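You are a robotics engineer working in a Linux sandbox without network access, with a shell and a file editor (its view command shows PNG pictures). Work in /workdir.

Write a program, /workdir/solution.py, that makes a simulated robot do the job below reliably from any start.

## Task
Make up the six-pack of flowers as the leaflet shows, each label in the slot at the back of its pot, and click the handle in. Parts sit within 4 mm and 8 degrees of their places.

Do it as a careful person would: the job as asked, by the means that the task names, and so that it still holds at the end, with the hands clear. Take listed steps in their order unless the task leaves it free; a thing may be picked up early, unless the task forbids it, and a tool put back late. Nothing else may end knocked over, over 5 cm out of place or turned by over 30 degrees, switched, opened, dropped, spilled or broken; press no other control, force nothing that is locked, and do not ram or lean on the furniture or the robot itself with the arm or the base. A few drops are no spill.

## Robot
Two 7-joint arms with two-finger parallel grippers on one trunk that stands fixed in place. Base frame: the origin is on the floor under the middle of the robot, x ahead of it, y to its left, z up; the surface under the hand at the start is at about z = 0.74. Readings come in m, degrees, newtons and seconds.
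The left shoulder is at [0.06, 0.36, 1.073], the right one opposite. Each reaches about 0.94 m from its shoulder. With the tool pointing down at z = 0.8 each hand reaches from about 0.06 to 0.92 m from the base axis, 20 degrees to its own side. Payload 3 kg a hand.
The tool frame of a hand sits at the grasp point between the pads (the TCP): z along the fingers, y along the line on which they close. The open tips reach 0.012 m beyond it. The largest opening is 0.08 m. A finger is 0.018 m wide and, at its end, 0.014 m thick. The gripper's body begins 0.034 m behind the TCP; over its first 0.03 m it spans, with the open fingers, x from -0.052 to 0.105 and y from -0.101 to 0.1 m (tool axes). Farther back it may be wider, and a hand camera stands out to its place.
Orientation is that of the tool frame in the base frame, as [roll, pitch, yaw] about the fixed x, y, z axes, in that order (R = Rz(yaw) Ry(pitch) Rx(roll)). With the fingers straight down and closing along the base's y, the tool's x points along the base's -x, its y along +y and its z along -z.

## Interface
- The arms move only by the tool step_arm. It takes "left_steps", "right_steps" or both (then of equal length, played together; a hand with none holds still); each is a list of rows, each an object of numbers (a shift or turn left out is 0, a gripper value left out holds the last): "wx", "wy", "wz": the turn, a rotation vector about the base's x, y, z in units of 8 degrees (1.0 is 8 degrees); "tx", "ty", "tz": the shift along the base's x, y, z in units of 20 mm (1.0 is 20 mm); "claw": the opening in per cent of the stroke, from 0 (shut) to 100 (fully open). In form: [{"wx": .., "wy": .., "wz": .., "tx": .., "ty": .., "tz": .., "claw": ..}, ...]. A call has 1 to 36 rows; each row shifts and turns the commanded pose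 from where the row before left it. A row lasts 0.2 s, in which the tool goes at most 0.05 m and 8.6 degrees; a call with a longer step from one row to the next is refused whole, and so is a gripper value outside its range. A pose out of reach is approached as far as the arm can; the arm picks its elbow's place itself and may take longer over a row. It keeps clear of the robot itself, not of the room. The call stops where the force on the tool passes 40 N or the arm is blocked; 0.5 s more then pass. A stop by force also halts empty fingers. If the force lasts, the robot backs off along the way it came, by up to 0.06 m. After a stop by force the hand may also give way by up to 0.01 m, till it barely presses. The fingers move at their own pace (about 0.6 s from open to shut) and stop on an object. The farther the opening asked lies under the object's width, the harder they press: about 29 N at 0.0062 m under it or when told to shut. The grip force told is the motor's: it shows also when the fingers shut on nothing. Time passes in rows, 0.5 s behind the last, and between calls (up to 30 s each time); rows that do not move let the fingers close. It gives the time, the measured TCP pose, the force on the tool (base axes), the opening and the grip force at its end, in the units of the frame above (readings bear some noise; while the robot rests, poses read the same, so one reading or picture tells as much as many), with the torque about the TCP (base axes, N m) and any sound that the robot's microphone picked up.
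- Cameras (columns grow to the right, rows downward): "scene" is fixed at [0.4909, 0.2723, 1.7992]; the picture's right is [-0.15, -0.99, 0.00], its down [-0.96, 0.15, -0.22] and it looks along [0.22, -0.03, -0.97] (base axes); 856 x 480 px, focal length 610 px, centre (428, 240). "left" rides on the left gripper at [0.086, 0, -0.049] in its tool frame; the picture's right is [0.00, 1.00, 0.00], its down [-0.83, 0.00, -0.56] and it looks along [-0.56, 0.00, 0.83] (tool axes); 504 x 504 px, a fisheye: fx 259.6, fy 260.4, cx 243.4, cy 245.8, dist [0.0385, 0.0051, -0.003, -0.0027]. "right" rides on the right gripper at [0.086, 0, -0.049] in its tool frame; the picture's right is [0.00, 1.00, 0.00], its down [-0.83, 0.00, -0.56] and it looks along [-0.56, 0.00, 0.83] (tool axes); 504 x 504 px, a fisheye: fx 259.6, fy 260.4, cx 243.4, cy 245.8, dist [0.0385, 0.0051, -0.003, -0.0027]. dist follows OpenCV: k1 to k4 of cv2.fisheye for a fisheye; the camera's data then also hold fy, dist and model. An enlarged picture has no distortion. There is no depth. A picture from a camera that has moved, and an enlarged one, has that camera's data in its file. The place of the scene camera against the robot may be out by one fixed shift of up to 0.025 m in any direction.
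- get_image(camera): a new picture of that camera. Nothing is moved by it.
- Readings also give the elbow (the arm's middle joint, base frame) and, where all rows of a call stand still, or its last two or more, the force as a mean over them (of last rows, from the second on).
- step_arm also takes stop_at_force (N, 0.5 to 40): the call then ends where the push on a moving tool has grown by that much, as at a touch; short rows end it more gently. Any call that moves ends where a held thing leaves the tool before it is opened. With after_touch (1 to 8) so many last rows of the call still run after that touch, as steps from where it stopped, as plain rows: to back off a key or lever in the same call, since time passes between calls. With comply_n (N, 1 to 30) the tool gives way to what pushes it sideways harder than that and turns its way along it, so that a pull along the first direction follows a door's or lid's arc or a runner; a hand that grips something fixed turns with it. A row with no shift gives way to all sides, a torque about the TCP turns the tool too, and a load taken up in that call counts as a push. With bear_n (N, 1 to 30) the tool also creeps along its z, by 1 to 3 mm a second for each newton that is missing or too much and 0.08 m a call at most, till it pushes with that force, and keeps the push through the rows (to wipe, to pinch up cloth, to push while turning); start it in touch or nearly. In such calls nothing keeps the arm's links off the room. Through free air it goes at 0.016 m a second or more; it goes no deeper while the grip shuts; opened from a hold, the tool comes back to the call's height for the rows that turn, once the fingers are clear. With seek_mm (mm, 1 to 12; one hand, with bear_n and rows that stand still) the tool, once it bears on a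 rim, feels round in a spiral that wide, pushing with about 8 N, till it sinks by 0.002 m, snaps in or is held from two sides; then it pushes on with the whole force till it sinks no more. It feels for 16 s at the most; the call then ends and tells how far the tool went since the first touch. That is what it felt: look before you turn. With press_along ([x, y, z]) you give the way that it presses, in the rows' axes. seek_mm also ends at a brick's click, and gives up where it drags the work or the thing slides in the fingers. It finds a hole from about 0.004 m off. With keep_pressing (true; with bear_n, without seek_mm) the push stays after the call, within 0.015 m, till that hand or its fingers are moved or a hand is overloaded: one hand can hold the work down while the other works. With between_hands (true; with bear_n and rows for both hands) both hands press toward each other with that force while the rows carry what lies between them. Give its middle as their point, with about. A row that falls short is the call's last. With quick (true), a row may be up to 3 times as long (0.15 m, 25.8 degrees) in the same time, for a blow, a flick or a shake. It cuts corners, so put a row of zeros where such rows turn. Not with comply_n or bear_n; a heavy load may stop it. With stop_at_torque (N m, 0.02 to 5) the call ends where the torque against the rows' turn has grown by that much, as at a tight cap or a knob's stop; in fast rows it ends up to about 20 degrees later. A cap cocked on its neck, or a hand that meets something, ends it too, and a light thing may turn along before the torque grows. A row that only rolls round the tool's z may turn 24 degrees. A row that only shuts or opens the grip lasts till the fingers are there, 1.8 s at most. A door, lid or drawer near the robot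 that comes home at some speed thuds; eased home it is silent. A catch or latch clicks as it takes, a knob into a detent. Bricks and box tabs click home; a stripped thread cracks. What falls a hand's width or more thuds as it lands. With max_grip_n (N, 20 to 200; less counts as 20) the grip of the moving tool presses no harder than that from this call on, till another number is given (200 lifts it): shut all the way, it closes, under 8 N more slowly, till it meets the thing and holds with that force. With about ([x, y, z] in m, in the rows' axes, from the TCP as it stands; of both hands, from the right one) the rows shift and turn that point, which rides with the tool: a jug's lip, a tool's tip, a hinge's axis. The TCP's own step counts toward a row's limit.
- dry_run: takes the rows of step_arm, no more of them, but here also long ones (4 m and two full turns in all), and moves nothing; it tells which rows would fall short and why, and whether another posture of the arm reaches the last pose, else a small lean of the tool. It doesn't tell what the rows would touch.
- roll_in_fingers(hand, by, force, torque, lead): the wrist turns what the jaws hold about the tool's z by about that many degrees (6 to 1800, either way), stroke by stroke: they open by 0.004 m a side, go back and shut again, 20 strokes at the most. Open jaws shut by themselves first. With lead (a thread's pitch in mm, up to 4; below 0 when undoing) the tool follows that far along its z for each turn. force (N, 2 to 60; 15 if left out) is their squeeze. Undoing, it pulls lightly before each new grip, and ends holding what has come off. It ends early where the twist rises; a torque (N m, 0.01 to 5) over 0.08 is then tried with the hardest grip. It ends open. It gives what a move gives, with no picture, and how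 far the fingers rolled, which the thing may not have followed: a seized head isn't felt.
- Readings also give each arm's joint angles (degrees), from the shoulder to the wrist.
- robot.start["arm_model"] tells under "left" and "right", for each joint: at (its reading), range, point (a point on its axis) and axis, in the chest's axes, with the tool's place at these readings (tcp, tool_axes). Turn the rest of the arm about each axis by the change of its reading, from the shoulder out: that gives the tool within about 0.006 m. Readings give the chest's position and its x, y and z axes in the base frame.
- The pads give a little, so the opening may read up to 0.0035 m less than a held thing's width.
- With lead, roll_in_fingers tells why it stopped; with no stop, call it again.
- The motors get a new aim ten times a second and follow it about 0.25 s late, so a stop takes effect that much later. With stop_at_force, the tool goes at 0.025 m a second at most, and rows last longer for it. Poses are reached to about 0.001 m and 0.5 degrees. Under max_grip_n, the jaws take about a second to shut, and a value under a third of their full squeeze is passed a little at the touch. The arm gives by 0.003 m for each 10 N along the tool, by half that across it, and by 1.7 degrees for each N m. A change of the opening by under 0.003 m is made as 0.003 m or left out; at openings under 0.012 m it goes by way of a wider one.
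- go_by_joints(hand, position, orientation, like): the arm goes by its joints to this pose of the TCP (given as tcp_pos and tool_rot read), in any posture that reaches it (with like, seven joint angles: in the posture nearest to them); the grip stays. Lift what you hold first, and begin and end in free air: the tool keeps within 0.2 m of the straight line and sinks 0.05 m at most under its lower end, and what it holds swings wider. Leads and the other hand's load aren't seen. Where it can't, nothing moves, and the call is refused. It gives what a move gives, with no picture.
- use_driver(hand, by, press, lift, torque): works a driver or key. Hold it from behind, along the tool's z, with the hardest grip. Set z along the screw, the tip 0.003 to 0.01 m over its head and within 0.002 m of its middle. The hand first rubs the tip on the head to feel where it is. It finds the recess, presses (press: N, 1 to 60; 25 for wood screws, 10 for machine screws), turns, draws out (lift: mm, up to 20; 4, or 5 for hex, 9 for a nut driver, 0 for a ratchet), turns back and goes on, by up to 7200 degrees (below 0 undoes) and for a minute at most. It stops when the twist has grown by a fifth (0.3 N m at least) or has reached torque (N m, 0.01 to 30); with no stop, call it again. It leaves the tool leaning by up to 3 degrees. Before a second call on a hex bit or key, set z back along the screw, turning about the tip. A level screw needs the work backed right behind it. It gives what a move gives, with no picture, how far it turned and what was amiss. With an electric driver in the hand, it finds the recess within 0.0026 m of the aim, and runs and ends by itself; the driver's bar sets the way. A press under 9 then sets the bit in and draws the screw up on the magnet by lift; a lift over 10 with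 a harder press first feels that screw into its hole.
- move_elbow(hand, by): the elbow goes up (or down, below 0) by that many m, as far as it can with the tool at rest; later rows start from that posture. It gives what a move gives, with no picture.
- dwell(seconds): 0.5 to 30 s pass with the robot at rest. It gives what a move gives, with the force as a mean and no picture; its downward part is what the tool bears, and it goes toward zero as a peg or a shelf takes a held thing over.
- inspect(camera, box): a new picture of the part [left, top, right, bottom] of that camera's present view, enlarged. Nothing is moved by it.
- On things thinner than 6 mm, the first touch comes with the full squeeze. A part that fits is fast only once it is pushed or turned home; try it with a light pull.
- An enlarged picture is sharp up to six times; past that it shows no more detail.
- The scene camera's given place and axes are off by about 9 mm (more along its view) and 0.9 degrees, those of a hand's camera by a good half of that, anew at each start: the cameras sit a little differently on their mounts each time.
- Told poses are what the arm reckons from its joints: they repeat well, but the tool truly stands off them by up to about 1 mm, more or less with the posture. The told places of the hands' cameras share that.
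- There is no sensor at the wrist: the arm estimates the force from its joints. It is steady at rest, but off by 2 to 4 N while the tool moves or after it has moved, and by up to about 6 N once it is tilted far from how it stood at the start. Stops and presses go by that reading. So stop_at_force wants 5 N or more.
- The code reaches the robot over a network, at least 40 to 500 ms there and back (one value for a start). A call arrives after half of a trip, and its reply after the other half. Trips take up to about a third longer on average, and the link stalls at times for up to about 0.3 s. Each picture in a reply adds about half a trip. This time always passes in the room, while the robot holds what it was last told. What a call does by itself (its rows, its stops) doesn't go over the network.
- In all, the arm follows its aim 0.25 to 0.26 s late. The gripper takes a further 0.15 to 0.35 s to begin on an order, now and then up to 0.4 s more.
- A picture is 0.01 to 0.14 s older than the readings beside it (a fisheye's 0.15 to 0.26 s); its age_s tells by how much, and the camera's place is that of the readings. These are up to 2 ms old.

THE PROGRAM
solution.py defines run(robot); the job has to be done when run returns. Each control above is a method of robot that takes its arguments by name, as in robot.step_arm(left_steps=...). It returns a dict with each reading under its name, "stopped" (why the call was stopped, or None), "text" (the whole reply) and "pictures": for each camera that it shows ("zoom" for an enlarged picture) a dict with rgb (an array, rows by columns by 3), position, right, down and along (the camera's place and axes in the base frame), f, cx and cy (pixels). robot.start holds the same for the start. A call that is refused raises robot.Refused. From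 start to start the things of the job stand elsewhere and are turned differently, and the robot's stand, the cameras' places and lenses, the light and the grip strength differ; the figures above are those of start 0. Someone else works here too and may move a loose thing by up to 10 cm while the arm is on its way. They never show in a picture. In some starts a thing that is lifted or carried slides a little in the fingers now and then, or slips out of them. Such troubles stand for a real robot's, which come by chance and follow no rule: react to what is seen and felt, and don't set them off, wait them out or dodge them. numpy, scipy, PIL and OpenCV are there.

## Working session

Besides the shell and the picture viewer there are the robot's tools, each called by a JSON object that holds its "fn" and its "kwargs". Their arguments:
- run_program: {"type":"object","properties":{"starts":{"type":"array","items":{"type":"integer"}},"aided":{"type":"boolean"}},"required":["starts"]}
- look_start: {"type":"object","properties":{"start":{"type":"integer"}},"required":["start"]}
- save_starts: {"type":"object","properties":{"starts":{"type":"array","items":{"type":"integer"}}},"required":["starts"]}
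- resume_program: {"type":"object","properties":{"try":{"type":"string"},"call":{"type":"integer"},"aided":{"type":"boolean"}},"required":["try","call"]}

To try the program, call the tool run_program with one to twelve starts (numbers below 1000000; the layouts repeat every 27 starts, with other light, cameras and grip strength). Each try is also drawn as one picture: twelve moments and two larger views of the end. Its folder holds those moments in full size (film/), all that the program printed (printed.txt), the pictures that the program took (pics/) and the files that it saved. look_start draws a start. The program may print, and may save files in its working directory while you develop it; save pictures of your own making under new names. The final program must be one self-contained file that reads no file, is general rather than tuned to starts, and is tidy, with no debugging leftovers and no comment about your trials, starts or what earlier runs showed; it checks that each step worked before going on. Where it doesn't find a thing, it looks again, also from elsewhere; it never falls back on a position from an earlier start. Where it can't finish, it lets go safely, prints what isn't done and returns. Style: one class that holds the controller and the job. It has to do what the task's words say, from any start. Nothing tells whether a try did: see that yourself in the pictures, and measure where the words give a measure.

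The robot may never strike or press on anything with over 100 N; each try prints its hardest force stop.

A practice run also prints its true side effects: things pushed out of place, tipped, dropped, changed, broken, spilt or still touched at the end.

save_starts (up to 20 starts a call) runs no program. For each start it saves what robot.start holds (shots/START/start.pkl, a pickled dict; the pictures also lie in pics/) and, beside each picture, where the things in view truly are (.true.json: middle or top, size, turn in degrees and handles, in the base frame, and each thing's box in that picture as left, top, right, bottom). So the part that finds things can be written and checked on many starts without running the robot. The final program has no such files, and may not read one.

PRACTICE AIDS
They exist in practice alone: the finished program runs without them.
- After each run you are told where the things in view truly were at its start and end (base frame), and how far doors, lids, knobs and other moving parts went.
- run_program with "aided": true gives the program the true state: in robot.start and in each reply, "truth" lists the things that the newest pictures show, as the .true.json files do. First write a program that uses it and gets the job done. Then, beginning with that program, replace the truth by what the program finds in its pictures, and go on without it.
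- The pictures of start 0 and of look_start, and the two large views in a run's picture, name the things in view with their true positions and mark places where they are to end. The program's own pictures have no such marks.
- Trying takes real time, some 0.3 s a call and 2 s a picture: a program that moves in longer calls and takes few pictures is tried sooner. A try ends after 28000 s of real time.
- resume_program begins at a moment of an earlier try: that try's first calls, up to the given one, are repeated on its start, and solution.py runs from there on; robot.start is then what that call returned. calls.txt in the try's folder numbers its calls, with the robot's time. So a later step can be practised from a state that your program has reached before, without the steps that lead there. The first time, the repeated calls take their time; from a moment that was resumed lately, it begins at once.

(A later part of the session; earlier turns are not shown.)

```bash
cd /workdir && cat src/e_plan.py src/f_look.py
```

```text
    # Planning the pots' moves

    def obstacles(self, *but):
        skins = [carry(pose, SKINS[kind_of(name)]) for name, pose in self.at.items() if name not in but]
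        return np.vstack([np.zeros((0, 3))] + skins)

    def seat(self, colour):
        return self.at["carrier"] @ flat(HOLES[colour][0] * MM, HOLES[colour][1] * MM, POT_SEAT)

    def grip_costs(self, place, fixed, pots):
        """What each grip on a pot at a place costs: by hand among the fixed things, and by each pot that may stand near."""
        base, crowding = np.full((2, len(POT_GRIPS)), np.inf), np.zeros((len(pots), len(POT_GRIPS)))
        distances = np.array([gap(place, pot) for pot in pots])
        close, hand_boxes = np.flatnonzero(distances < 0.22), hand_body(0.056)
        points = np.reshape([carry(pots[k], SKINS["pot"]) for k in close], (-1, 3))
        for g, grasp in enumerate(place @ POT_GRIPS):
            shares = np.array([stretch(hand, grasp) for hand in SIDE])
            if shares.min() < 0.997:
                cost = POT_GRIP_COSTS[g] + tightness(clearances(grasp, hand_boxes, fixed).min())
                base[:, g] = np.where(shares < 0.997, cost + 40 * np.maximum(shares - 0.985, 0), np.inf)
                if np.isfinite(cost) and len(close):
                    crowding[close, g] = tightness(clearances(grasp, hand_boxes, points).reshape(len(close), -1).min(1))
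        crowding[distances < 0.055] = np.inf
        return base, crowding

    def free_spots(self):
        points = self.obstacles(*HOLES)[:, :2]
        return [flat(x, y, TABLE, 0.5 * np.degrees(np.arctan2(min(y - 0.36, 0), x)))
                for x, y in self.ground if norm(points - (x, y), axis=1).min() > 0.045]

    def plan_pots(self):
        """The cheapest found order of moves (pot, hand, place or None for its hole) that fills the rows in turn.

        Pots that stand in the way are set aside, and the right hand passes on those that the left can't reach.
        """
        loose = [colour for colour in HOLES if colour not in self.done]
        places = [self.seat(colour) for colour in HOLES] + [self.at[colour] for colour in loose] + self.free_spots()
        fixed, first_spot = self.obstacles(*HOLES), len(HOLES) + len(loose)
        base, crowding = map(np.array, zip(*[self.grip_costs(place, fixed, places) for place in places]))
        spans = np.array([[gap(a, b) for a in places] for b in places])
        crowding[first_spot:][spans[first_spot:] < 0.08] = np.inf
        crowding[:len(HOLES), :len(HOLES)] = 0
        base[:len(HOLES), 1], base[:len(HOLES), :, len(POT_GRIPS) // 4:] = np.inf, np.inf
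        known = {}

        def move_costs(k, state):
            """The costs of taking pot k to each place by each hand, and on from each place to its hole."""
            if (k, state) not in known:
                costs = base + crowding[:, state[:k] + state[k + 1:]].sum(1)[:, None]
                there = 1 + spans[state[k], :, None] + (costs + costs[state[k]]).min(2)
                there[[p for p in range(first_spot) if p != k]] = np.inf
                known[k, state] = there, 1 + spans[k] + (costs + costs[k]).min((1, 2))
            return known[k, state]

        chance, best = np.random.default_rng(0), (40.0, None)
        for attempt in range(4000):
            if attempt >= 800 and best[1]:
                break
            state = tuple(len(HOLES) + loose.index(colour) if colour in loose else k for k, colour in enumerate(HOLES))
            total, moves, whim = 0.0, [], chance.choice([0.3, 1.0, 3.0])
            while (left := [k for k in range(len(HOLES)) if state[k] != k]) and total + len(left) < best[0]:
                options = []
                for k in left:
                    there, onward = move_costs(k, state)
                    there = there.min(1)
                    if k // 3 == left[0] // 3:
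                        through = (there + onward)[first_spot:]
                        options += [(there[k], k, k), (through.min(), k, first_spot + through.argmin())]
                    close = np.exp(-spans[[state[other] for other in left if other != k]] / 0.1).sum(0)
                    aside = (there + close + 2 * chance.random(len(there)))[first_spot:]
                    options.append((aside.min() + (4 if state[k] >= first_spot else 1), k, first_spot + aside.argmin()))
                _, k, place = min(options, key=lambda option: option[0] + chance.exponential(whim))
                costs = move_costs(k, state)[0][place]
                moves.append((list(HOLES)[k], list(SIDE)[costs.argmin()], None if place == k else places[place]))
                total, state = total + costs.min(), state[:k] + (place,) + state[k + 1:]
            if not left and total < best[0]:
                best = total, moves
        return best[1]

    def choose_grip(self, colour, hand, place):
        """The cheapest grip that takes a pot from where it is to a place (None for its hole), or None."""
        fixed, costs = self.obstacles(*HOLES), 0
        for end in (self.at[colour], self.seat(colour) if place is None else place):
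            pots = [self.at[name] for name in HOLES if name != colour and (place is not None or name not in self.done)]
            base, crowding = self.grip_costs(end, fixed, pots)
            costs = costs + base[list(SIDE).index(hand)] + crowding.sum(0)
        if place is None:
            costs = costs[:len(POT_GRIPS) // 4]
        return POT_GRIPS[costs.argmin()] if np.isfinite(costs.min()) else None

    # Looking

    @staticmethod
    def camera_pose(picture):
        axes = np.column_stack([picture["right"], picture["down"], picture["along"]])
        return frame(picture["position"], Rotation.from_matrix(axes).as_matrix())

    def look(self, hand, points):
        """An enlarged picture of some points by a hand's camera, with all that is known about it."""
        lens = self.lens[hand]
        local = carry(inv(self.tool(hand) @ self.mount[hand] @ self.fix[hand]), points)
        rays = local[:, :2] / np.maximum(local[:, 2:], 0.6 * norm(local, axis=1, keepdims=True))
        matrix = np.array([[lens["f"], 0, lens["cx"]], [0, lens["fy"], lens["cy"]], [0, 0, 1]])
        pixels = cv2.fisheye.distortPoints(rays[None], matrix, np.array(lens["dist"], float))[0]
        size = np.array(lens["rgb"].shape[1::-1])
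        box = np.r_[np.clip(pixels.min(0) - 3, 0, size - 20), np.clip(pixels.max(0) + 3, 20, size)]
        picture = self.robot.inspect(camera=hand, box=box.tolist())["pictures"]["zoom"]
        image = cv2.GaussianBlur(picture["rgb"].astype(np.float32), (0, 0), 0.8)
        poses = {**self.at, **{name: self.load(side) for side, (name, _) in self.held.items()}}
        bodies = {name: (pose, BODIES[kind_of(name)]) for name, pose in poses.items()}
        bodies[hand] = self.tool(hand), np.delete(hand_body(self.width(hand)), CAMERA_BOX, 0)
        if hand not in self.white:
            self.white[hand] = table_white(image)
        told = self.camera_pose(picture)
        return {"hand": hand, "told": told, "pose": told @ self.fix[hand], "f": picture["f"], "image": image,
                "centre": np.array([picture["cx"], picture["cy"]]) - 0.5, "white": self.white[hand], "bodies": bodies}

    def view_from(self, hand, target, radius, distance, spin=180, lean=30):
        """Points a hand's camera at a target from a distance and takes a picture."""
        axes = hand_axes(spin, lean)
        camera = frame(rotation=axes) @ self.mount[hand]
        self.travel(hand, reachable(hand, frame(target - distance * camera[:3, 2] - camera[:3, 3], axes)), 0.97)
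        return self.look(hand, ring(target, radius))

    def edges_of(self, name):
        """For fit: the edges of a part that a view shows."""
        own = {"carrier": ["deck"] * ("deck" in self.done), "deck": ["carrier", "empty deck"], "handle": ["handle stand"],
               "slot": [name.split()[0]], "label": [name.split()[0]]}.get(kind_of(name), []) + [name]

        def shape(view, pose):
            edges = EDGES[kind_of(name)](view, pose)
            if name == "carrier" and "deck" in self.done:
                edges = np.vstack([edges, placed(flat(0, 0, DECK_SEAT), DECK_HOLES)])
            points = carry(pose, edges[:, :3])
            others = [body for other, body in view["bodies"].items() if other not in own]
            edges = edges[inside(view, project(view, points)) & ~hidden(view, points, others)]
            return edges if len(edges) >= 10 else edges[:0]
        return shape

    def match(self, views, name, guesses, slack, pivot=np.eye(4)):
        """The best fit of a part to some views from some first guesses, or None; slack is about a pivot on the part."""
        edges = self.edges_of(name)

        def shape(view, pose):
            return placed(inv(pivot), edges(view, pose @ inv(pivot)))

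        fits = [fit(views, shape, guess @ pivot, slack) for guess in guesses]
        pose, share = max(fits, key=lambda found: found[1] * coloured_like(views[0], name, found[0] @ inv(pivot)))
        if share < LEAST_SHARE[kind_of(name)] or not coloured_like(views[0], name, pose @ inv(pivot)):
            return None
        return fit(views, shape, pose, slack, (3, 2))[0] @ inv(pivot)

    def sight(self, view, name, radius):
        """A part that stands within a radius of where it is taken to be, or None; notes its pose."""
        edges, slack = (POT_RIM, LEVEL) if name in HOLES else SCANS[name][::2]
        known = self.at[name]
        guesses = scan(view, edges, known[:3, 3], radius, heading(known) + np.arange(-9, 10, 3), 0.001, 1)
        return self.note(name, self.match([view], name, [known] + guesses, slack))

    def note(self, name, pose):
        """Notes where a part was seen, and with it what it carries."""
        if pose is not None:
            if name == "carrier":
                pose = flat(*pose[:2, 3], TABLE, heading(pose))
                self.at.update({part: pose @ inv(self.at[name]) @ self.at[part] for part in self.done})
            if name == "handle":
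                self.at["handle stand"] = pose
            self.at[name] = pose
        return pose

    def find_carrier(self, view, centre, radius):
        """The carrier in a picture of a camera whose own place isn't yet known well."""
        guesses = [guess for lift in (-0.01, 0, 0.01)
                   for guess in scan(view, CARRIER, np.r_[centre[:2], TABLE + lift], radius, YAWS, keep=2)]
        return self.match([view], "carrier", guesses, (0.01, 0.01, 0.01, 0.04, 0.04, 0.05))

    def calibrate(self, hand, stances):
        """Works out how a hand's camera sits on its mount, from pictures of the carrier in several stances."""
        sightings = []
        for spin, lean in stances:
            centre = self.at["carrier"][:3, 3]
            view = self.view_from(hand, centre + SOCKET_TOP * UP, 0.16, 0.3, spin, lean)
            seen = self.find_carrier(view, centre, 0.04)
            if seen is None:
                return False
            sightings.append((view["told"], inv(seen) @ view["pose"]))
        known = self.at["carrier"]

        def misses(values):
            rows = [values[:6] / 0.007, values[6:] / ((1, 1, 1) if hand == "left" else (0.0005, 0.0005, 0.002))]
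            for told, camera in sightings:
                error = inv(told @ nudge(values[:6])) @ carrier(values) @ camera
                rows += [error[:3, 3] / 0.0006, rotvec(error[:3, :3]) / 0.12]
            return np.concatenate(rows)

        def carrier(values):
            return flat(*known[:2, 3] + values[6:8], TABLE, heading(known) + np.degrees(values[8]))

        result = least_squares(misses, np.zeros(9), x_scale=0.01)
        if abs(result.fun[9:]).max() > 6:
            return False
        self.fix[hand] = nudge(result.x[:6])
        if hand == "left":
            self.at["carrier"] = carrier(result.x)
        return True

    def note_parts(self, view, names, centre, radius):
        """Finds parts within a radius of a centre and notes where they are; returns the names of those not found."""
        view = {**view, "bodies": {name: body for name, body in view["bodies"].items() if name not in names}}
        found = {}
        for name in set(names) & set(SCANS):
            edges, lift, slack = SCANS[name]
            found[name] = self.match([view], name, scan(view, edges, np.r_[centre[:2], TABLE + lift], radius, YAWS, keep=5), slack)
        if set(names) & set(HOLES):
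            for guess in scan(view, POT_RIM, np.r_[centre[:2], TABLE], radius, np.arange(-45, 45, 6), keep=14):
                pose = self.match([view], "any pot", [guess], LEVEL)
                colour = None if pose is None else flower_on(view, pose)
                if colour in names and colour not in found:
                    facing = heading(self.at[colour]) if colour in self.at else 0
                    found[colour] = pose @ flat(0, 0, 0, 90 * round((facing - heading(pose)) / 90))
        return [name for name in names if self.note(name, found.get(name)) is None]

    def search(self, names, centre):
        """Looks for parts round a centre, then from elsewhere and all over the table; returns the first view."""
        centre, views = np.array(centre[:2]), []
        stances = [(centre, 0.46, 180, 30), (centre, 0.36, -90, 0)]
        stances += [(np.array([0.74, y]), 0.36, 180, 30) for y in sorted((-0.15, 0.05, 0.25, 0.5), key=lambda y: abs(y - centre[1]))]
        for (x, y), distance, spin, lean in stances:
            hand = "left" if y > 0.04 or "left" in self.held and "carrier" in names else "right"
            views.append(self.view_from(hand, np.array([x, y, TABLE]), 0.65 * distance, distance, spin * SIDE[hand], lean))
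            names = self.note_parts(views[-1], names, (x, y), 0.56 * distance)
            if not names:
                return views[0]
        raise RuntimeError("not found: " + ", ".join(names))

    def turn_of_pot(self, view, colour):
        """Turns a pot's noted pose by quarters till its slot is where the picture shows it; tells if it was seen."""
        for quarter in (0, 90, -90, 180):
            pot = self.at[colour] @ flat(0, 0, 0, quarter)
            if near(pot @ SLOT, self.match([view], colour + " slot", [pot @ SLOT], SLOT_SLACK), 0.003, 6):
                self.at[colour] = pot
                return True
        return False
```

```bash
cd /workdir && cat src/g_job.py
```

```text
    # The job

    def persist(self, name, step, tries=5):
        """Repeats a step till a part is in its place."""
        for _ in range(tries):
            if step():
                return self.done.append(name)
        raise RuntimeError(f"the {name} could not be put in its place")

    def get_bearings(self):
        """Finds the carrier, calibrates both cameras on it, and finds the parts and the free ground."""
        for y, spin in ((0.3, 180), (0.2, 170), (0.4, -170), (0.1, 180)):
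            centre = np.array([0.74, y, TABLE])
            self.at.pop("carrier", None)
            seen = self.find_carrier(self.view_from("left", centre, 0.3, 0.46, spin), centre, 0.2)
            if self.note("carrier", seen) is not None and self.calibrate("left", ((spin, 30), (-90, 0), (0, 0))):
                break
        else:
            raise RuntimeError("the carrier was not found")
        views = [self.search(["deck", "handle"], self.at["carrier"][:2, 3] + (0, 0.25))]
        centre = np.r_[self.at["carrier"][:2, 3] - (0, 0.28), TABLE]
        self.view_from("right", centre, 0.3, 0.46)
        if not self.calibrate("right", ((180, 30), (90, 0), (30, 0))):
            self.search(["carrier"], self.at["carrier"][:2, 3])
            if not self.calibrate("right", ((170, 25), (100, 0), (40, 0))):
                raise RuntimeError("the right camera could not be calibrated")
        views.append(self.search(["block", *HOLES], centre))
        hull = cv2.convexHull(self.obstacles("handle", "handle stand")[:, :2].astype(np.float32))
        back = np.mean(sorted(self.at[colour][0, 3] for colour in HOLES)[3:])
        self.ground = [(x, y) for x in np.arange(back, 0.45, -0.03) for y in centre[1] + np.arange(-0.28, 0.53, 0.04)
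                       if cv2.pointPolygonTest(hull, (x, y), True) > 0.02 or any(bare(view, (x, y, TABLE)) for view in views)]

    def mourn(self, hand):
        """Looks for what has slipped out of a hand."""
        name = self.held[hand][0]
        self.release(hand, 0.07)
        self.at[name] = flat(*self.at[name][:2, 3], TABLE, heading(self.at[name]))
        self.search([name], self.at[name][:2, 3])
        return False

    def check_load(self, hand, points, guesses=()):
        """Measures how the thing in a hand lies there; points are of the thing. Returns the view, or None."""
        name, load = self.held[hand][0], self.load(hand)
        view = self.look(hand, carry(load, points))
        pads = inv(self.held[hand][1])
        seen = self.match([view], name, [load], IN_PADS, pads)
        if seen is None:
            seen = self.match([view], name, self.slid(hand), IN_PADS, pads)
        if seen is None:
            return None
        self.held[hand] = name, inv(self.tool(hand)) @ seen
        view["bodies"][name] = seen, BODIES[kind_of(name)]
        return view

    def slid(self, hand):
        """Where the thing in a hand may be if it has slid or swung between the pads."""
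        return [self.tool(hand) @ frame((x * MM, 0, z * MM), turn("y", swing)) @ self.held[hand][1]
                for swing in (0, -6, 6) for x in (0, -4, 4) for z in (0, 5)]

    def check_carrier(self, hand, view=None):
        """Makes sure where the carrier is; tells whether it is still about where it was."""
        known = self.at["carrier"]
        view = view or self.look(hand, carry(known, CARRIER[:, :3] * 1.1))
        if self.note("carrier", self.match([view], "carrier", [known], LEVEL)) is None:
            self.search(["carrier"], known[:2, 3])
            return False
        return near(known, self.at["carrier"], 0.004, 2)

    # The deck

    def take_deck(self):
        self.at.pop("empty deck", None)
        self.travel("left", reachable("left", shifted(self.at["deck"] @ DECK_GRIP, 0.1 * UP)), opening=0.045)
        deck = self.sight(self.look("left", carry(self.at["deck"], DECK[:, :3] * 1.1)), "deck", 0.015)
        if deck is not None:
            self.move("left", shifted(deck @ DECK_GRIP, 0.03 * UP))
            if self.grasp("left", "deck", deck @ DECK_GRIP, 200):
                self.at["empty deck"] = deck
                return True
        self.search(["deck"], self.at["deck"][:2, 3])
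        return False

    def lay_deck(self):
        if "left" not in self.held and not self.take_deck():
            return False
        near_half = np.c_[oblong(0.066, 0.055, 0, 0.055), np.zeros(4)]
        self.travel("left", self.tool_for("left", self.at["carrier"] @ flat(0, 0, DECK_SEAT + 0.09)), 0.88)
        for height in (0.03, 0.014):
            if not self.holds("left", "deck"):
                return self.mourn("left")
            view = self.check_load("left", near_half)
            if view is None or not self.check_carrier("left", view):
                return False
            seat = self.at["carrier"] @ flat(0, 0, DECK_SEAT)
            self.move("left", self.tool_for("left", shifted(seat, height * UP)), stop_at_force=8)
        self.move("left", self.tool_for("left", shifted(seat, -0.01 * UP)), stop_at_force=7)
        if not near(seat, self.load("left"), 0.004, 3):
            return False
        self.release("left", 0.04)
        self.move("left", shifted(self.aim["left"], 0.12 * UP))
        view = self.look("left", carry(seat, DECK[:, :3] * 1.25))
        deck = self.note("deck", self.match([view], "deck", [seat], FREE))
        return near(seat, deck, 0.004, 3)

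    # The pots

    def take_pot(self, colour, hand, place):
        grip = self.choose_grip(colour, hand, place)
        if grip is None:
            return False
        self.travel(hand, reachable(hand, above(self.at[colour] @ grip, 0.07)), opening=0.07)
        view = self.look(hand, ring(self.at[colour][:3, 3] + 0.056 * UP, 0.05))
        if self.sight(view, colour, 0.012) is None or flower_on(view, self.at[colour]) != colour:
            return False
        self.turn_of_pot(view, colour)
        checked = self.choose_grip(colour, hand, place)
        if checked is None:
            return False
        grasp, points = self.at[colour] @ checked, self.obstacles(colour)
        opening = max((0.068, 0.062, 0.057), key=lambda width: min(clearances(grasp, hand_body(width), points).min(), 0.003))
        if not near(grasp, self.aim[hand], 0.1, 12):
            self.travel(hand, reachable(hand, above(grasp, 0.07)))
        if not self.move(hand, above(grasp, 0.035), opening=opening, stop_at_force=6):
            return False
        known = self.at[colour]
        if not near(known, self.sight(self.look(hand, ring(known[:3, 3] + 0.056 * UP, 0.05)), colour, 0.004), 0.003, 4):
            return False
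        return self.grasp(hand, colour, grasp, 20)

    def put_pot(self, colour, hand, place):
        """Sets the pot in a hand down at a place, or in its hole for None; tells whether it was then seen there."""
        for _ in range(4):
            goal = self.seat(colour) if place is None else place
            self.travel(hand, reachable(hand, self.tool_for(hand, shifted(goal, 0.06 * UP))))
            if not self.holds(hand, colour):
                return self.mourn(hand)
            self.check_load(hand, ring((0, 0, 0.056), 0.04))
            if place is None and not self.check_carrier(hand):
                continue
            goal = self.seat(colour) if place is None else place
            self.move(hand, self.tool_for(hand, shifted(goal, 0.035 * UP)))
            self.move(hand, self.tool_for(hand, shifted(goal, -0.008 * UP)), stop_at_force=6)
            if self.load(hand)[2, 3] < goal[2, 3] + 0.005:
                break
        else:
            raise RuntimeError(f"the {colour} pot does not go down")
        self.release(hand, 0.058)
        self.move(hand, reachable(hand, above(self.aim[hand], 0.07)), pace=0.02)
        self.at[colour] = goal
        view = self.look(hand, ring(goal[:3, 3] + 0.056 * UP, 0.05))
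        if not near(goal, self.sight(view, colour, 0.012), 0.004 if place is None else 0.01, 8):
            return False
        if place is None:
            self.at[colour] = goal
            self.done.append(colour)
        return True

    def set_pots(self):
        plan = None
        for _ in range(30):
            plan = plan or self.plan_pots()
            if plan:
                colour, hand, place = plan.pop(0)
                if self.take_pot(colour, hand, place) and self.put_pot(colour, hand, place):
                    if set(HOLES) <= set(self.done):
                        return
                    continue
            loose, plan = [colour for colour in HOLES if colour not in self.done], None
            self.search(loose, np.mean([self.at[colour][:2, 3] for colour in loose], axis=0))
        raise RuntimeError("the pots could not all be set")

    # The labels

    def read_labels(self):
        """Finds the block and notes which label stands in which of its slots."""
        for spin in (0, 180, -30, -150):
            view = self.view_from("left", self.at["block"][:3, 3] + 0.04 * UP, 0.12, 0.25, spin, 0)
            block = self.sight(view, "block", 0.015)
            if block is None:
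                self.search(["block"], self.at["block"][:2, 3])
                continue
            self.slots.update({commonest_colour(view, carry(block @ slot, HEAD_FACE)): slot for slot in BLOCK_SLOTS})
            if set(HOLES) <= set(self.slots):
                return
        raise RuntimeError("not all labels were found in the block")

    def take_label(self, colour):
        ends = self.at["block"] @ self.slots[colour], self.at[colour] @ SLOT
        grip = min(LABEL_GRIPS, key=lambda grip: max(0.99, *(stretch("left", shifted(end @ grip, 0.02 * UP)) for end in ends)))
        self.travel("left", shifted(ends[0] @ grip, 0.03 * UP), opening=0.018)
        block = self.sight(self.look("left", carry(self.at["block"], BLOCK * 1.1)), "block", 0.01)
        if block is not None:
            label = self.at[colour + " label"] = block @ self.slots[colour]
            self.move("left", shifted(label @ grip, 0.018 * UP))
            if self.grasp("left", colour + " label", label @ grip, 200):
                self.move("left", shifted(label @ grip, 0.03 * UP), pace=0.01)
                return True
        self.search(["block"], self.at["block"][:2, 3])
        return False

    def aim_label(self, colour):
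        """Measures the held label and its slot in one picture; returns the slot's pose, or None."""
        name, slot = colour + " label", self.at[colour] @ SLOT
        view = self.look("left", ring(slot[:3, 3] + 0.012 * UP, 0.034))
        label = self.match([view], name, [self.load("left") @ flat(x * MM, 0, 0) for x in (-1, 0, 1)], HELD_LABEL)
        if label is None:
            return None
        self.held["left"], view["bodies"][name] = (name, inv(self.tool("left")) @ label), (label, BODIES["label"])
        guesses = [slot @ flat(x * MM, y * MM, 0) for x in (-2, 0, 2) for y in (-2, 0, 2)]
        seen = self.match([view], colour + " slot", guesses, SLOT_SLACK)
        if seen is None:
            return None
        slot = flat(*seen[:2, 3], slot[2, 3], heading(seen))
        self.at[colour] = slot @ inv(SLOT)
        return slot

    def set_label(self, colour):
        if "left" not in self.held and not self.take_label(colour):
            return False
        self.travel("left", self.tool_for("left", shifted(self.at[colour] @ SLOT, 0.012 * UP)))
        for attempt in range(12):
            slot = self.aim_label(colour)
            if slot is None:
                self.travel("left", shifted(self.aim["left"], 0.08 * UP))
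                self.check_carrier("left")
                return False
            miss = (inv(slot) @ self.load("left"))[:3, 3]
            if attempt and abs(miss[0]) < 0.0006 and abs(miss[1]) < 0.002 and miss[2] > 0.001:
                down = shifted(self.aim["left"], -(miss[2] + 0.0075) * UP)
                if self.move("left", down, pace=0.004, stop_at_force=6) and self.load("left")[2, 3] < slot[2, 3] - 0.005:
                    break
            else:
                # The arm rests a little off its aim, so the aim is moved by the miss that was seen.
                over = shifted(self.aim["left"], slot[:3, :3] @ ((0, 0, 0.003) - miss))
                self.move("left", shifted(over, 0.006 * UP), over, pace=0.006)
        else:
            return False
        self.release("left", 0.008)
        self.move("left", shifted(self.aim["left"], 0.03 * UP), pace=0.01)
        return self.settle_label(colour)

    def settle_label(self, colour):
        """Sees whether a label has slid to the bottom of its slot, and taps it down if not."""
        name, seat = colour + " label", shifted(self.at[colour] @ SLOT, -SLOT_DEPTH * UP)
        for spin in (180, 0, -150, -30):
            view = self.view_from("left", seat[:3, 3] + 0.045 * UP, 0.05, 0.2, spin, 0)
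            guesses = [seat @ frame((0, 0, z * MM), turn("x", lean)) for z in (0, 4, 8, 12, 16) for lean in (-3, 0, 3)]
            label = self.match([view], name, guesses, SET_LABEL)
            if label is None or commonest_colour(view, carry(label, HEAD_FACE)) != colour:
                continue
            self.at[name] = label
            if near(seat, label, 0.004, 8):
                return True
            tap = seat @ frame((0.007, 0, 0.083), hand_axes(-90))
            self.travel("left", shifted(tap, 0.025 * UP), opening=0)
            self.move("left", tap, pace=0.004, stop_at_force=6)
        raise RuntimeError(f"the {name} was not seen in its slot")

    # The handle

    def take_handle(self):
        self.travel("left", reachable("left", shifted(self.at["handle"] @ HANDLE_GRIP, 0.08 * UP)), 0.97, opening=0.045)
        handle = self.sight(self.look("left", carry(self.at["handle"], np.vstack(HANDLE_PARTS) * 1.1)), "handle", 0.015)
        if handle is not None:
            self.move("left", shifted(handle @ HANDLE_GRIP, 0.03 * UP))
            if self.grasp("left", "handle", handle @ HANDLE_GRIP, 200):
                self.move("left", shifted(self.aim["left"], 0.035 * UP), pace=0.01)
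                return True
        self.search(["handle"], self.at["handle"][:2, 3])
        return False

    def aim_handle(self):
        """Measures the held handle and the carrier in pictures of both sockets; tells whether both were seen."""
        views = [self.look("left", ring(carry(self.at["carrier"], (0, y, 0.045)), 0.05)) for y in (0.11, -0.105)]
        handle = self.match(views, "handle", [self.load("left")], HELD_HANDLE)
        if handle is None:
            return False
        self.held["left"] = "handle", inv(self.tool("left")) @ handle
        for view in views:
            view["bodies"]["handle"] = handle, BODIES["handle"]
        return self.note("carrier", self.match(views, "carrier", [self.at["carrier"]], LEVEL)) is not None

    def fit_handle(self):
        if "left" not in self.held and not self.take_handle():
            return False

        def at_height(height):
            return self.tool_for("left", self.at["carrier"] @ flat(0, 0, height))

        self.travel("left", at_height(SOCKET_TOP + 0.015), 1.0)
        for height in (SOCKET_TOP + 0.005, HANDLE_SEAT - 0.005):
            if not self.holds("left", "handle"):
                return self.mourn("left")
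            if not self.aim_handle():
                self.travel("left", at_height(0.13))
                self.check_carrier("left")
                return False
            self.move("left", at_height(height), pace=0.004, stop_at_force=7)
        if self.load("left")[2, 3] > TABLE + HANDLE_SEAT + 0.008:
            return False
        for force in (15, 22, 30):
            self.play("left", [{}] * 5, bear_n=force, press_along=[0, 0, -1])
            self.aim["left"] = self.tool("left")
            if any(sound in self.now["text"].partition("heard:")[2] for sound in ("snap", "click")):
                break
        else:
            return False
        self.release("left", 0.04)
        self.move("left", shifted(self.aim["left"], 0.06 * UP), pace=0.02)
        return True

    def work(self):
        self.get_bearings()
        self.persist("deck", self.lay_deck)
        self.set_pots()
        self.read_labels()
        for colour in HOLES:
            self.persist(colour + " label", lambda: self.set_label(colour))
        self.persist("handle", self.fit_handle)
        self.park("left")


def run(robot):
    SixPack(robot).work()
```

```bash
cd /workdir && cat mk.sh dev.py mkres.py sm.py t11.py t12.py ed.py tools.py
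```

```text
#!/bin/sh
cd /workdir; cat src/*.py dev.py $1 > solution.py; python3 -c "import ast;ast.parse(open('solution.py').read())"

# ---- dev harness ----
import pickle, traceback, time, functools
_T={}; _LOG=open('trace.txt','w'); _VIEWS=[]; _DEPTH=[0]; _CALLS=[0]
def _show(p):
    if isinstance(p,np.ndarray) and p.shape==(4,4):
        return '[%.1f %.1f %.1f|%.1f %.1f %.1f]'%(*(p[:3,3]*1000),*Rotation.from_matrix(p[:3,:3]).as_euler('xyz',degrees=True))
    if isinstance(p,dict): return 'v%d'%p['n'] if 'told' in p else '{'+' '.join(k+_show(v) for k,v in p.items())+'}'
    if isinstance(p,(list,tuple)): return '('+' '.join(map(_show,p[:8]))+')'
    if isinstance(p,np.ndarray): return np.array2string(p,precision=4,suppress_small=True) if p.size<7 else '..'
    if isinstance(p,float): return '%.4g'%p
    return str(p)
def say(*a): _LOG.write('%3d '%_CALLS[0]+' '*_DEPTH[0]+' '.join(x if isinstance(x,str) else _show(x) for x in a)+'\n'); _LOG.flush()
_fit=fit; _SH=[]
def fit(*a,**k):
    r=_fit(*a,**k); _SH.append(r[1]); return r
class _Robot:
    def __init__(s,r): s.r=r; s.start=r.start; s.Refused=r.Refused
    def __getattr__(s,n):
        def f(**k):
            _CALLS[0]+=1; s.last=getattr(s.r,n)(**k); return s.last
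        return f
def _wrap(name,mode):
    f=getattr(SixPack,name,None)
    if f is None: return
    def g(self,*a,**k):
        if mode=='in': say('>',name,*[x for x in a if not isinstance(x,np.ndarray) or x.shape==(4,4)]); _DEPTH[0]+=1
        _SH.clear()
        try: r=f(self,*a,**k)
        finally:
            if mode=='in': _DEPTH[0]-=1
        if mode=='in': say('<',name,r) if r is not None else None
        elif name=='look':
            r['n']=len(_VIEWS); _VIEWS.append({**{q:v for q,v in r.items() if q!='image'},'at':dict(self.at),'held':dict(self.held),'done':list(self.done),'tool':self.tool(a[0]),'truth':self.robot.last.get('truth')})
            for t in self.robot.last.get('truth') or []:
                c=np.array(t['centre']); o=_T.get(t['name'])
                if o is not None and 'leaves' not in t['name'] and norm(c-o)>.008 and not any(n.split()[0] in t['name'] for n,_ in self.held.values()): say('  TRUE',t['name'],str(t['centre']),wrap(t.get('yaw',0)+90.0),'tilt',t.get('tilt'),'was',str(o.tolist()))
                _T[t['name']]=c
                for h,(n,p) in self.held.items():
                    if t['name']=={'deck':'pot deck','handle':'carrier handle'}.get(n,n if ' ' in n else n+' flower'):
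                        L=self.load(h); e=carry(inv(self.tool(h)),[c,carry(L,(0,0,{'deck':.002,'handle':.0745,'pot':.028,'label':.035}[kind_of(n)]))])
                        say('  HELD',n,'true-believed(tool)',np.round((e[0]-e[1])*1000,1),'tilt',t.get('tilt'),'believed %.1f'%np.degrees(np.arccos(min(L[2,2],1))),'w',self.width(h))
        elif name=='match':
            if a[1]!='any pot': say('match',a[0][0],a[1],r,'%.2f'%max(_SH))
        elif name=='move':
            h=a[0]; t=self.tool(h)
            if not r:
                say('move',h,'ok' if r else 'STOP' if self.now['stopped'] else 'SHORT',t,'err',np.round((t[:3,3]-a[-1][:3,3])*1000,1),'F',np.array(self.now[h+'_force']),'w',self.width(h),(self.now['stopped'] or '')[:110].replace('the force on the tool changed by as much as was asked','touch')[15:75])
        else: say(name,*[x for x in a if isinstance(x,(str,float,int))],'->',r)
        if name=='play': pass
        return r
    setattr(SixPack,name,g)
for _n in 'look match move claw calibrate plan_pots'.split()+globals().get('OUT',[]): _wrap(_n,'out')
for _n in 'get_bearings lay_deck take_pot put_pot set_label read_labels settle_label fit_handle search mourn'.split(): _wrap(_n,'in')
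_play=SixPack.play
def _p(self,*a,**k):
    r=_play(self,*a,**k)
    for l in self.now['text'].split('\n'):
        if any(w in l.lower() for w in('sound','heard','click','thud','left the','slid','slip')): say('TEXT',l[:200])
    return r
SixPack.play=_p
def truth(s,*names,cam='scene'):
    r=s.robot.get_image(camera=cam); T={t['name']:t for t in r.get('truth',[])}
    for n in T:
        if any(k in n for k in names) and 'leaves' not in n: say('T',n,str(T[n]['centre']),wrap(T[n].get('yaw',0)+90.0),T[n].get('tilt'))
    return T
def run(robot):
    s=SixPack(_Robot(robot)); t=time.time()
    try: (globals().get('experiment') or SixPack.work)(s)
    except Exception: e=traceback.format_exc(); say(e); print(e[-80:])
    finally:
        say('end',s.done,s.fix,'clock',s.now['clock'])
        pickle.dump(dict(views=_VIEWS,state={k:v for k,v in s.__dict__.items() if k not in('robot','lens','now')}),open('dev.pkl','wb'))
# usage: mkres.py run experiment.py  -> solution.py that restores the state saved by that run
import sys,pickle,base64,zlib,subprocess
st=pickle.load(open(f'/workdir/runs/{sys.argv[1]}/dev.pkl','rb'))['state']
blob=base64.b64encode(zlib.compress(pickle.dumps(st))).decode()
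open('/tmp/res.py','w').write(open(sys.argv[2]).read()+f'''
_STATE="{blob}"
_run=run
def run(robot):
    import base64,zlib
    pics={{h:robot.get_image(camera=h)['pictures'][h] for h in SIDE}}
    r=robot.step_arm(left_steps=[{{}}]); robot.start={{**robot.start,**r,'pictures':pics}}
    init=SixPack.__init__
    def new(s,rb):
        init(s,rb); st=pickle.loads(zlib.decompress(base64.b64decode(_STATE))); st.pop('aim'); s.__dict__.update(st)
    SixPack.__init__=new
    _run(robot)
''')
subprocess.run(['/workdir/mk.sh','/tmp/res.py'])
# summary of runs: sm.py prefix
import sys,glob,re
for d in sorted(glob.glob(f'/workdir/runs/{sys.argv[1]}*'),key=lambda d:int(d.split('start')[-1])):
    L=open(d+'/trace.txt').read().split('\n'); print('==',d.split('/')[-1],L[-2][:4],L[-2].split('clock')[-1])
    seen_search=0
    for i,l in enumerate(L):
        k=0
        if '> search' in l: seen_search+=1; k=seen_search>2
        if any(w in l for w in('False','Error','TEXT','mourn','SHORT','  File')) or (' None ' in l and 'match' in l): k=1
        if 'heard: snap' in l: k=0
        if 'STOP' in l:
            e=re.search(r'err \[(.*?)\]',l)[1].split(); k=not(3<float(e[2])<13 and 'touch' in l and float(re.search(r' w (\S+)',l)[1])>.01)
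        if 'HELD' in l:
            e=list(map(float,re.search(r'\[(.*?)\]',l)[1].split())); t=re.search(r'tilt (\S+) believed (\S+)',l); k=max(map(abs,e))>2.6 or abs(float(t[1].replace('None','0'))-float(t[2]))>2.4
        if 'TRUE' in l and not any('release' in x or 'claw' in x for x in L[max(i-3,0):i]): k=1
        if k: print(re.sub(' +',' ',l)[:int(sys.argv[2]) if len(sys.argv)>2 else 135])
from tools import *
V=views(sys.argv[1]); idx=eval(sys.argv[2])
mont([tag(V[i]) for i in idx],int(sys.argv[3]),'v/a.png',float(sys.argv[4]))
from tools import *
# usage: "run:start:v,v run:start:v" cols scale [truth name] : overlay match poses from the trace
import re
ims=[]
for spec in sys.argv[1].split():
  r,idx=spec.rsplit(':',1); V=views(r); tr=open(rundir(r)+'/trace.txt').read()
  for i in map(int,idx.split(',')):
    v=V[i]; im=draw(v,np.zeros((0,3))); s=job(v)
    for m in re.finditer(r'match v%d ([a-z ]+) \[(\S+) (\S+) (\S+)\|(\S+) (\S+) (\S+)\]'%i,tr):
        q=list(map(float,m.groups()[1:])); P=frame(np.array(q[:3])/1000,turn('xyz',q[3:]))
        im=draw(v,carry(P,s.edges_of(m[1])(v,P)[:,:3]),1,im,(0,0,255) if m[1]=='carrier' else (255,255,0))
    ims.append(tag(v,im))
    if len(sys.argv)>4:
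        for t in v.get('truth') or []:
            if any(k in t['name'] for k in sys.argv[4].split(',')) and 'leaves' not in t['name']: print(r,i,t['name'],t['centre'],t.get('yaw',0)+90,t.get('tilt'))
mont(ims,int(sys.argv[2]),'v/a.png',float(sys.argv[3]))
class Ed:
    def __init__(s,p): s.p='/workdir/'+p; s.s=open(s.p).read()
    def rep(s,a,b):
        assert s.s.count(a)==1,(s.s.count(a),a)
        s.s=s.s.replace(a,b); open(s.p,'w').write(s.s); return s
    def cut(s,a,b,new):
        i=s.s.index(a); j=s.s.index(b,i) if b else len(s.s)
        s.s=s.s[:i]+new+s.s[j:]; open(s.p,'w').write(s.s); return s
import glob, pickle, sys, time, os
import numpy as np, cv2
from mont import mont
np.set_printoptions(suppress=True,linewidth=200,precision=3)
SRC=''.join(open(f).read() for f in sorted(glob.glob('/workdir/src/*.py'))); open('/tmp/src.py','w').write(SRC); exec(compile(SRC,'/tmp/src.py','exec'))
def prep(v,fix=np.eye(4)):
    im=v['rgb'].astype('f'); v['image']=cv2.GaussianBlur(im,(0,0),0.8); v['pose']=v['told']@fix; return v
def load(run):
    return {p['name']:(prep(p) if 'rgb' in p else p) for p in pickle.load(open(f'/workdir/runs/{run}/log.pkl','rb'))}
def tpose(t,z=None): return flat(*t['centre'][:2],t['foot_top_z'][0] if z is None else z,wrap(t['yaw']+90))
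def show(p): return '[%.1f %.1f %.1f | %.1f %.1f %.1f]'%(*(p[:3,3]*1000),*Rotation.from_matrix(p[:3,:3]).as_euler('xyz',degrees=True))
def draw(v,P,k=1,im=None,col=(0,0,255)):
    if im is None: im=cv2.resize(v['rgb'][...,::-1],None,fx=k,fy=k,interpolation=cv2.INTER_CUBIC)
    for u in project(v,np.asarray(P)[:,:3]):
        if np.all(abs(u)<2000): cv2.circle(im,tuple(np.round(((u+.5)*k-.5)*8).astype(int)),7,col,-1,cv2.LINE_AA,3)
    return im
def white(v):
    px=v['image'][::4,::4].reshape(-1,3); l=px.sum(1); sat=(px.max(1)-px.min(1))/(px.max(1)+1)
    sel=(l>np.percentile(l,45))&(l<np.percentile(l,90)); sel&=sat<=np.percentile(sat[sel],70)
    v['white']=np.median(px[sel],0); return v
def rect(v,pose,xr,yr,ppm=5,grid=10,gamma=1):
    xs=np.arange(xr[0],xr[1],1/ppm); ys=np.arange(yr[1],yr[0],-1/ppm)
    X,Y=np.meshgrid(xs,ys); P=carry(pose,np.stack([X,Y,X*0],-1)/1000)
    uv=project(v,P).astype('f')
    im=cv2.remap(v['rgb'][...,::-1].copy(),uv[...,0],uv[...,1],cv2.INTER_CUBIC)
    im=((im/255)**gamma*255).astype('u1')
    if grid:
        o=im.copy()
        for x in range(int(np.ceil(xr[0]/grid))*grid,int(xr[1]),grid):
            u=int(round((x-xr[0])*ppm)); cv2.line(o,(u,0),(u,9999),(255,255,0))
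            for i in (im,o): cv2.putText(i,str(x),(u+1,10),0,.33,(0,0,255))
        for y in range(int(np.ceil(yr[0]/grid))*grid,int(yr[1]),grid):
            w=int(round((yr[1]-y)*ppm)); cv2.line(o,(0,w),(9999,w),(255,255,0))
            for i in (im,o): cv2.putText(i,str(y),(0,w-1),0,.33,(0,0,255))
        im=cv2.addWeighted(im,.75,o,.25,0)
    return im
FIX0=dict(left=nudge(np.r_[np.array([-0.4,-0.6,-13.2])/1000,np.radians([0.33,0.31,-0.19])]),right=nudge(np.r_[np.array([0.6,-0.35,9.0])/1000,np.radians([0.05,-0.18,0.7])]))
def views(run):
    run=rundir(run)
    D=pickle.load(open(run+'/dev.pkl','rb')); V=D['views']; F=sorted(glob.glob(run+'/pics/*_zoom.png'),key=lambda f:int(os.path.basename(f).split('_')[0]))[-len(V):]
    for v,f in zip(V,F):
        v['rgb']=cv2.imread(f)[...,::-1].copy(); v['image']=cv2.GaussianBlur(v['rgb'].astype('f'),(0,0),0.8)
    return V
def job(v):
    s=SixPack.__new__(SixPack); s.at=dict(v['at']); s.held=dict(v['held']); s.done=list(v['done']); return s
def tag(v,im=None):
    return cv2.putText(v['rgb'][...,::-1].copy() if im is None else im,str(v['n']),(5,25),0,.9,(0,255,255),2)
def rundir(run):
    if ':' in run: a,b=run.split(':'); return f'/workdir/runs/{a}_start{b}'
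    return sorted(glob.glob(f'/workdir/runs/{run}*'))[-1]
```

```bash
cd /workdir && ls runs | tail -30 && python3 sm.py 018 150 | head -120; cat runs/017_start19/trace.txt | tail -30 | cut -c1-170
```

```text
004_start0
005_start0
006_start0
007_start0
008_start0
009_start28
009_start29
009_start32
009_start35
009_start36
009_start38
009_start39
009_start44
009_start46
009_start52
010_start19
011_start19
012_start19
013_start19
014_start19
015_start19
016_start19
017_start19
018_start0
018_start1
018_start2
018_start3
018_start4
018_start5
019_start5
== 018_start0 139   311.3
 34 move left STOP [756.0 231.0 783.2|179.9 -0.2 78.4] err [ 3.5 0.8 17.1] F [-1.4 -0.6 -0.5] w 0.0245 1 (left hand): touch; the commanded pose now li
 34 < lay_deck False
 40 move left STOP [751.6 230.8 779.0|-179.9 -0.2 77.9] err [-0.4 -0. 13.1] F [-0.2 -1.1 1.9] w 0.0243 1 (left hand): touch; the commanded pose now li
 43 < lay_deck False
 54 move left STOP [752.7 228.8 778.0|179.4 -0.2 78.3] err [-0.2 0.3 13.4] F [-0.4 -0.2 -0.1] w 0.0243 1 (left hand): touch; the commanded pose now li
 86 TRUE yellow flower [0.794, -0.217, 0.768] -39 tilt 0 was [0.748, -0.205, 0.768]
 88 TRUE yellow flower [0.805, -0.219, 0.768] -38 tilt 0 was [0.794, -0.217, 0.768]
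 88 match v30 yellow None 0.06
 88 < take_pot False
 88 > search (yellow red pink orange white)
 91 > search (yellow red pink orange white)
127 move left STOP [674.2 429.0 809.9|-179.5 -26.7 -0.3] err [-1.1 -0.6 21.7] F [-0.1 -1. 1.3] w 0.0517 2 (left hand): touch; the commanded pose now l
131 move left STOP [675.7 429.2 810.0|-179.8 -24.9 -0.6] err [ 0.7 -0.4 21.1] F [-1.5 -0.2 0.1] w 0.0517 2 (left hand): touch; the commanded pose now 
135 move left STOP [674.9 429.7 809.9|-179.8 -24.9 -0.7] err [-0.2 -0. 20.9] F [-2.8 0.1 0.7] w 0.0517 2 (left hand): touch; the commanded pose now li
137 HELD pink true-believed(tool) [ 1.6 -1.6 -2.8] tilt 1 believed 0.3 w 0.0517
139 move left STOP [674.5 429.8 809.7|179.8 -25.0 0.1] err [-0.6 0.2 20.9] F [-0.3 -1.4 0.7] w 0.0517 2 (left hand): touch; the commanded pose now li
 File "solution.py", line 1228, in run
 File "solution.py", line 1150, in work
 File "solution.py", line 999, in set_pots
 File "solution.py", line 1188, in g
 File "solution.py", line 981, in put_pot
 raise RuntimeError(f"the {colour} pot does not go down")
RuntimeError: the pink pot does not go down
== 018_start1 150   496.6
 34 move left STOP [705.7 215.2 784.2|180.0 -0.3 97.9] err [-0.8 -1.1 17.5] F [-0.2 2.2 3.9] w 0.0244 1 (left hand): touch; the commanded pose now li
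 34 < lay_deck False
 40 move left STOP [706.3 215.3 780.6|179.6 0.1 97.6] err [ 0.1 -0.6 14.2] F [0.5 0.8 2.3] w 0.0244 1 (left hand): touch; the commanded pose now li
 40 < lay_deck False
 46 move left STOP [705.4 217.2 783.8|179.6 -2.3 96.6] err [-0.3 1.2 17.6] F [1.9 1.1 1.2] w 0.0244 1 (left hand): touch; the commanded pose now li
 46 < lay_deck False
 52 move left STOP [706.5 214.3 780.2|179.6 -1.9 98.1] err [ 0.1 -0.7 14.2] F [ 1.1 -0.2 0.6] w 0.0244 1 (left hand): touch; the commanded pose now li
 52 < lay_deck False
 93 TRUE pink flower [0.938, -0.002, 0.768] -28 tilt 0 was [0.886, 0.022, 0.768]
 93 match v33 pink None 0.03
 93 < take_pot False
 93 > search (red pink orange white)
 96 > search (red pink orange white)
 98 > search (red pink orange white)
100 > search (red pink orange white)
102 > search (red pink orange white)
104 > search (red pink orange white)
106 > search (red pink orange white)
108 > search (red pink orange white)
110 > search (red pink orange white)
112 > search (red pink orange white)
114 > search (red pink orange white)
116 > search (red pink orange white)
118 > search (red pink orange white)
120 > search (red pink orange white)
122 > search (red pink orange white)
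124 > search (red pink orange white)
126 > search (red pink orange white)
128 > search (red pink orange white)
130 > search (red pink orange white)
132 > search (red pink orange white)
134 > search (red pink orange white)
136 > search (red pink orange white)
138 > search (red pink orange white)
140 > search (red pink orange white)
142 > search (red pink orange white)
144 > search (red pink orange white)
146 > search (red pink orange white)
148 > search (red pink orange white)
 File "solution.py", line 1228, in run
 File "solution.py", line 1150, in work
 File "solution.py", line 1005, in set_pots
 raise RuntimeError("the pots could not all be set")
RuntimeError: the pots could not all be set
== 018_start2 261   790.5
 34 < lay_deck False
 36 HELD deck true-believed(tool) [-1. 0.4 -0.1] tilt 8 believed 0.3 w 0.0244
 36 match v13 deck None 0.30
 40 move left STOP [747.1 209.5 779.4|179.8 7.6 92.0] err [ 0.7 3.1 13.6] F [ 1.1 -2.2 1.2] w 0.0244 1 (left hand): touch; the commanded pose now li
 40 < lay_deck False
 46 move left STOP [747.0 206.1 779.0|179.7 9.4 92.5] err [ 0.5 -0.1 13.4] F [ 0.5 -1.8 1.9] w 0.0244 1 (left hand): touch; the commanded pose now li
132 match v44 red None 0.17
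132 < put_pot False
132 > search (red pink orange white)
146 match v49 red None 0.23
146 < take_pot False
146 > search (red pink orange white)
158 > search (red pink orange white)
164 > search (red pink orange white)
168 > search (red pink orange white)
172 > search (red pink orange white)
176 > search (red pink orange white)
180 > search (red pink orange white)
184 > search (red pink orange white)
188 > search (red pink orange white)
192 > search (red pink orange white)
196 > search (red pink orange white)
200 > search (red pink orange white)
204 > search (red pink orange white)
208 > search (red pink orange white)
212 > search (red pink orange white)
216 > search (red pink orange white)
220 > search (red pink orange white)
224 > search (red pink orange white)
228 > search (red pink orange white)
232 > search (red pink orange white)
235 move left SHORT [802.7 300.8 990.8|179.8 0.3 89.6] err [-3.8 -3.2 1.5] F [0.3 1.8 0.4] w 0.0697 
237 > search (red pink orange white)
241 > search (red pink orange white)
247 match v98 white None 0.10
247 < take_pot False
247 > search (red pink orange white)
257 > search (red pink orange white)
 File "solution.py", line 1228, in run
 File "solution.py", line 1150, in work
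 File "solution.py", line 1005, in set_pots
 raise RuntimeError("the pots could not all be set")
RuntimeError: the pots could not all be set
== 018_start3 363   621.3
 34 move left STOP [786.3 204.4 781.5|179.6 0.2 90.9] err [-2.2 -1.5 17.1] F [ 0.8 0.5 -0.3] w 0.0241 1 (left hand): touch; the commanded pose now li
 34 < lay_deck False
 40 move left STOP [788.3 205.1 780.3|179.8 0.1 90.3] err [ 0.1 -0.8 15.8] F [-0.4 2.1 -0.3] w 0.0241 1 (left hand): touch; the commanded pose now li
 40 < lay_deck False
 44 match v16 deck None 0.55
 44 match v16 deck None 0.55
251 > fit_handle
253    TRUE carrier handle [0.72, 0.227, 0.865] -17 tilt 1 was [0.719, 0.227, 0.943]
254  match v77 handle None 0.68
256    TRUE carrier handle [0.719, 0.227, 0.944] -17 tilt 1 was [0.72, 0.227, 0.865]
256  match v79 carrier [718.7 229.5 740.0|-0.0 -0.0 -16.8] 0.96
256 < fit_handle False
256 > fit_handle
258    TRUE carrier handle [0.719, 0.227, 0.865] -17 tilt 1 was [0.719, 0.227, 0.944]
259  match v80 handle None 0.66
261    TRUE carrier handle [0.719, 0.227, 0.943] -17 tilt 1 was [0.719, 0.227, 0.865]
261  match v82 carrier [718.9 229.3 740.0|-0.0 0.0 -16.8] 0.93
261 < fit_handle False
261 > fit_handle
263    TRUE carrier handle [0.72, 0.227, 0.865] -17 tilt 1 was [0.719, 0.227, 0.943]
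264  match v83 handle None 0.68
266    TRUE carrier handle [0.719, 0.227, 0.943] -17 tilt 1 was [0.72, 0.227, 0.865]
266  match v85 carrier [718.9 229.5 740.0|-0.0 -0.0 -16.8] 0.95
266 < fit_handle False
266 Traceback (most recent call last):
  File "solution.py", line 1209, in run
    try: (globals().get('experiment') or SixPack.work)(s)
         ~~~~~~~~~~~~~~~~~~~~~~~~~~~~~~~~~~~~~~~~~~~~~^^^
  File "solution.py", line 1139, in work
    self.persist("handle", self.fit_handle)
    ~~~~~~~~~~~~^^^^^^^^^^^^^^^^^^^^^^^^^^^
  File "solution.py", line 835, in persist
    raise RuntimeError(f"the {name} could not be put in its place")
RuntimeError: the handle could not be put in its place

266 end (deck purple yellow red orange pink white purple label) {left[-1.9 -3.2 -10.8|0.3 0.3 0.1] right[-2.7 -7.0 5.2|-0.1 0.5 0.1]} clock 521.1Exception ignored on flushing sys.stdout:
BrokenPipeError: [Errno 32] Broken pipe
```

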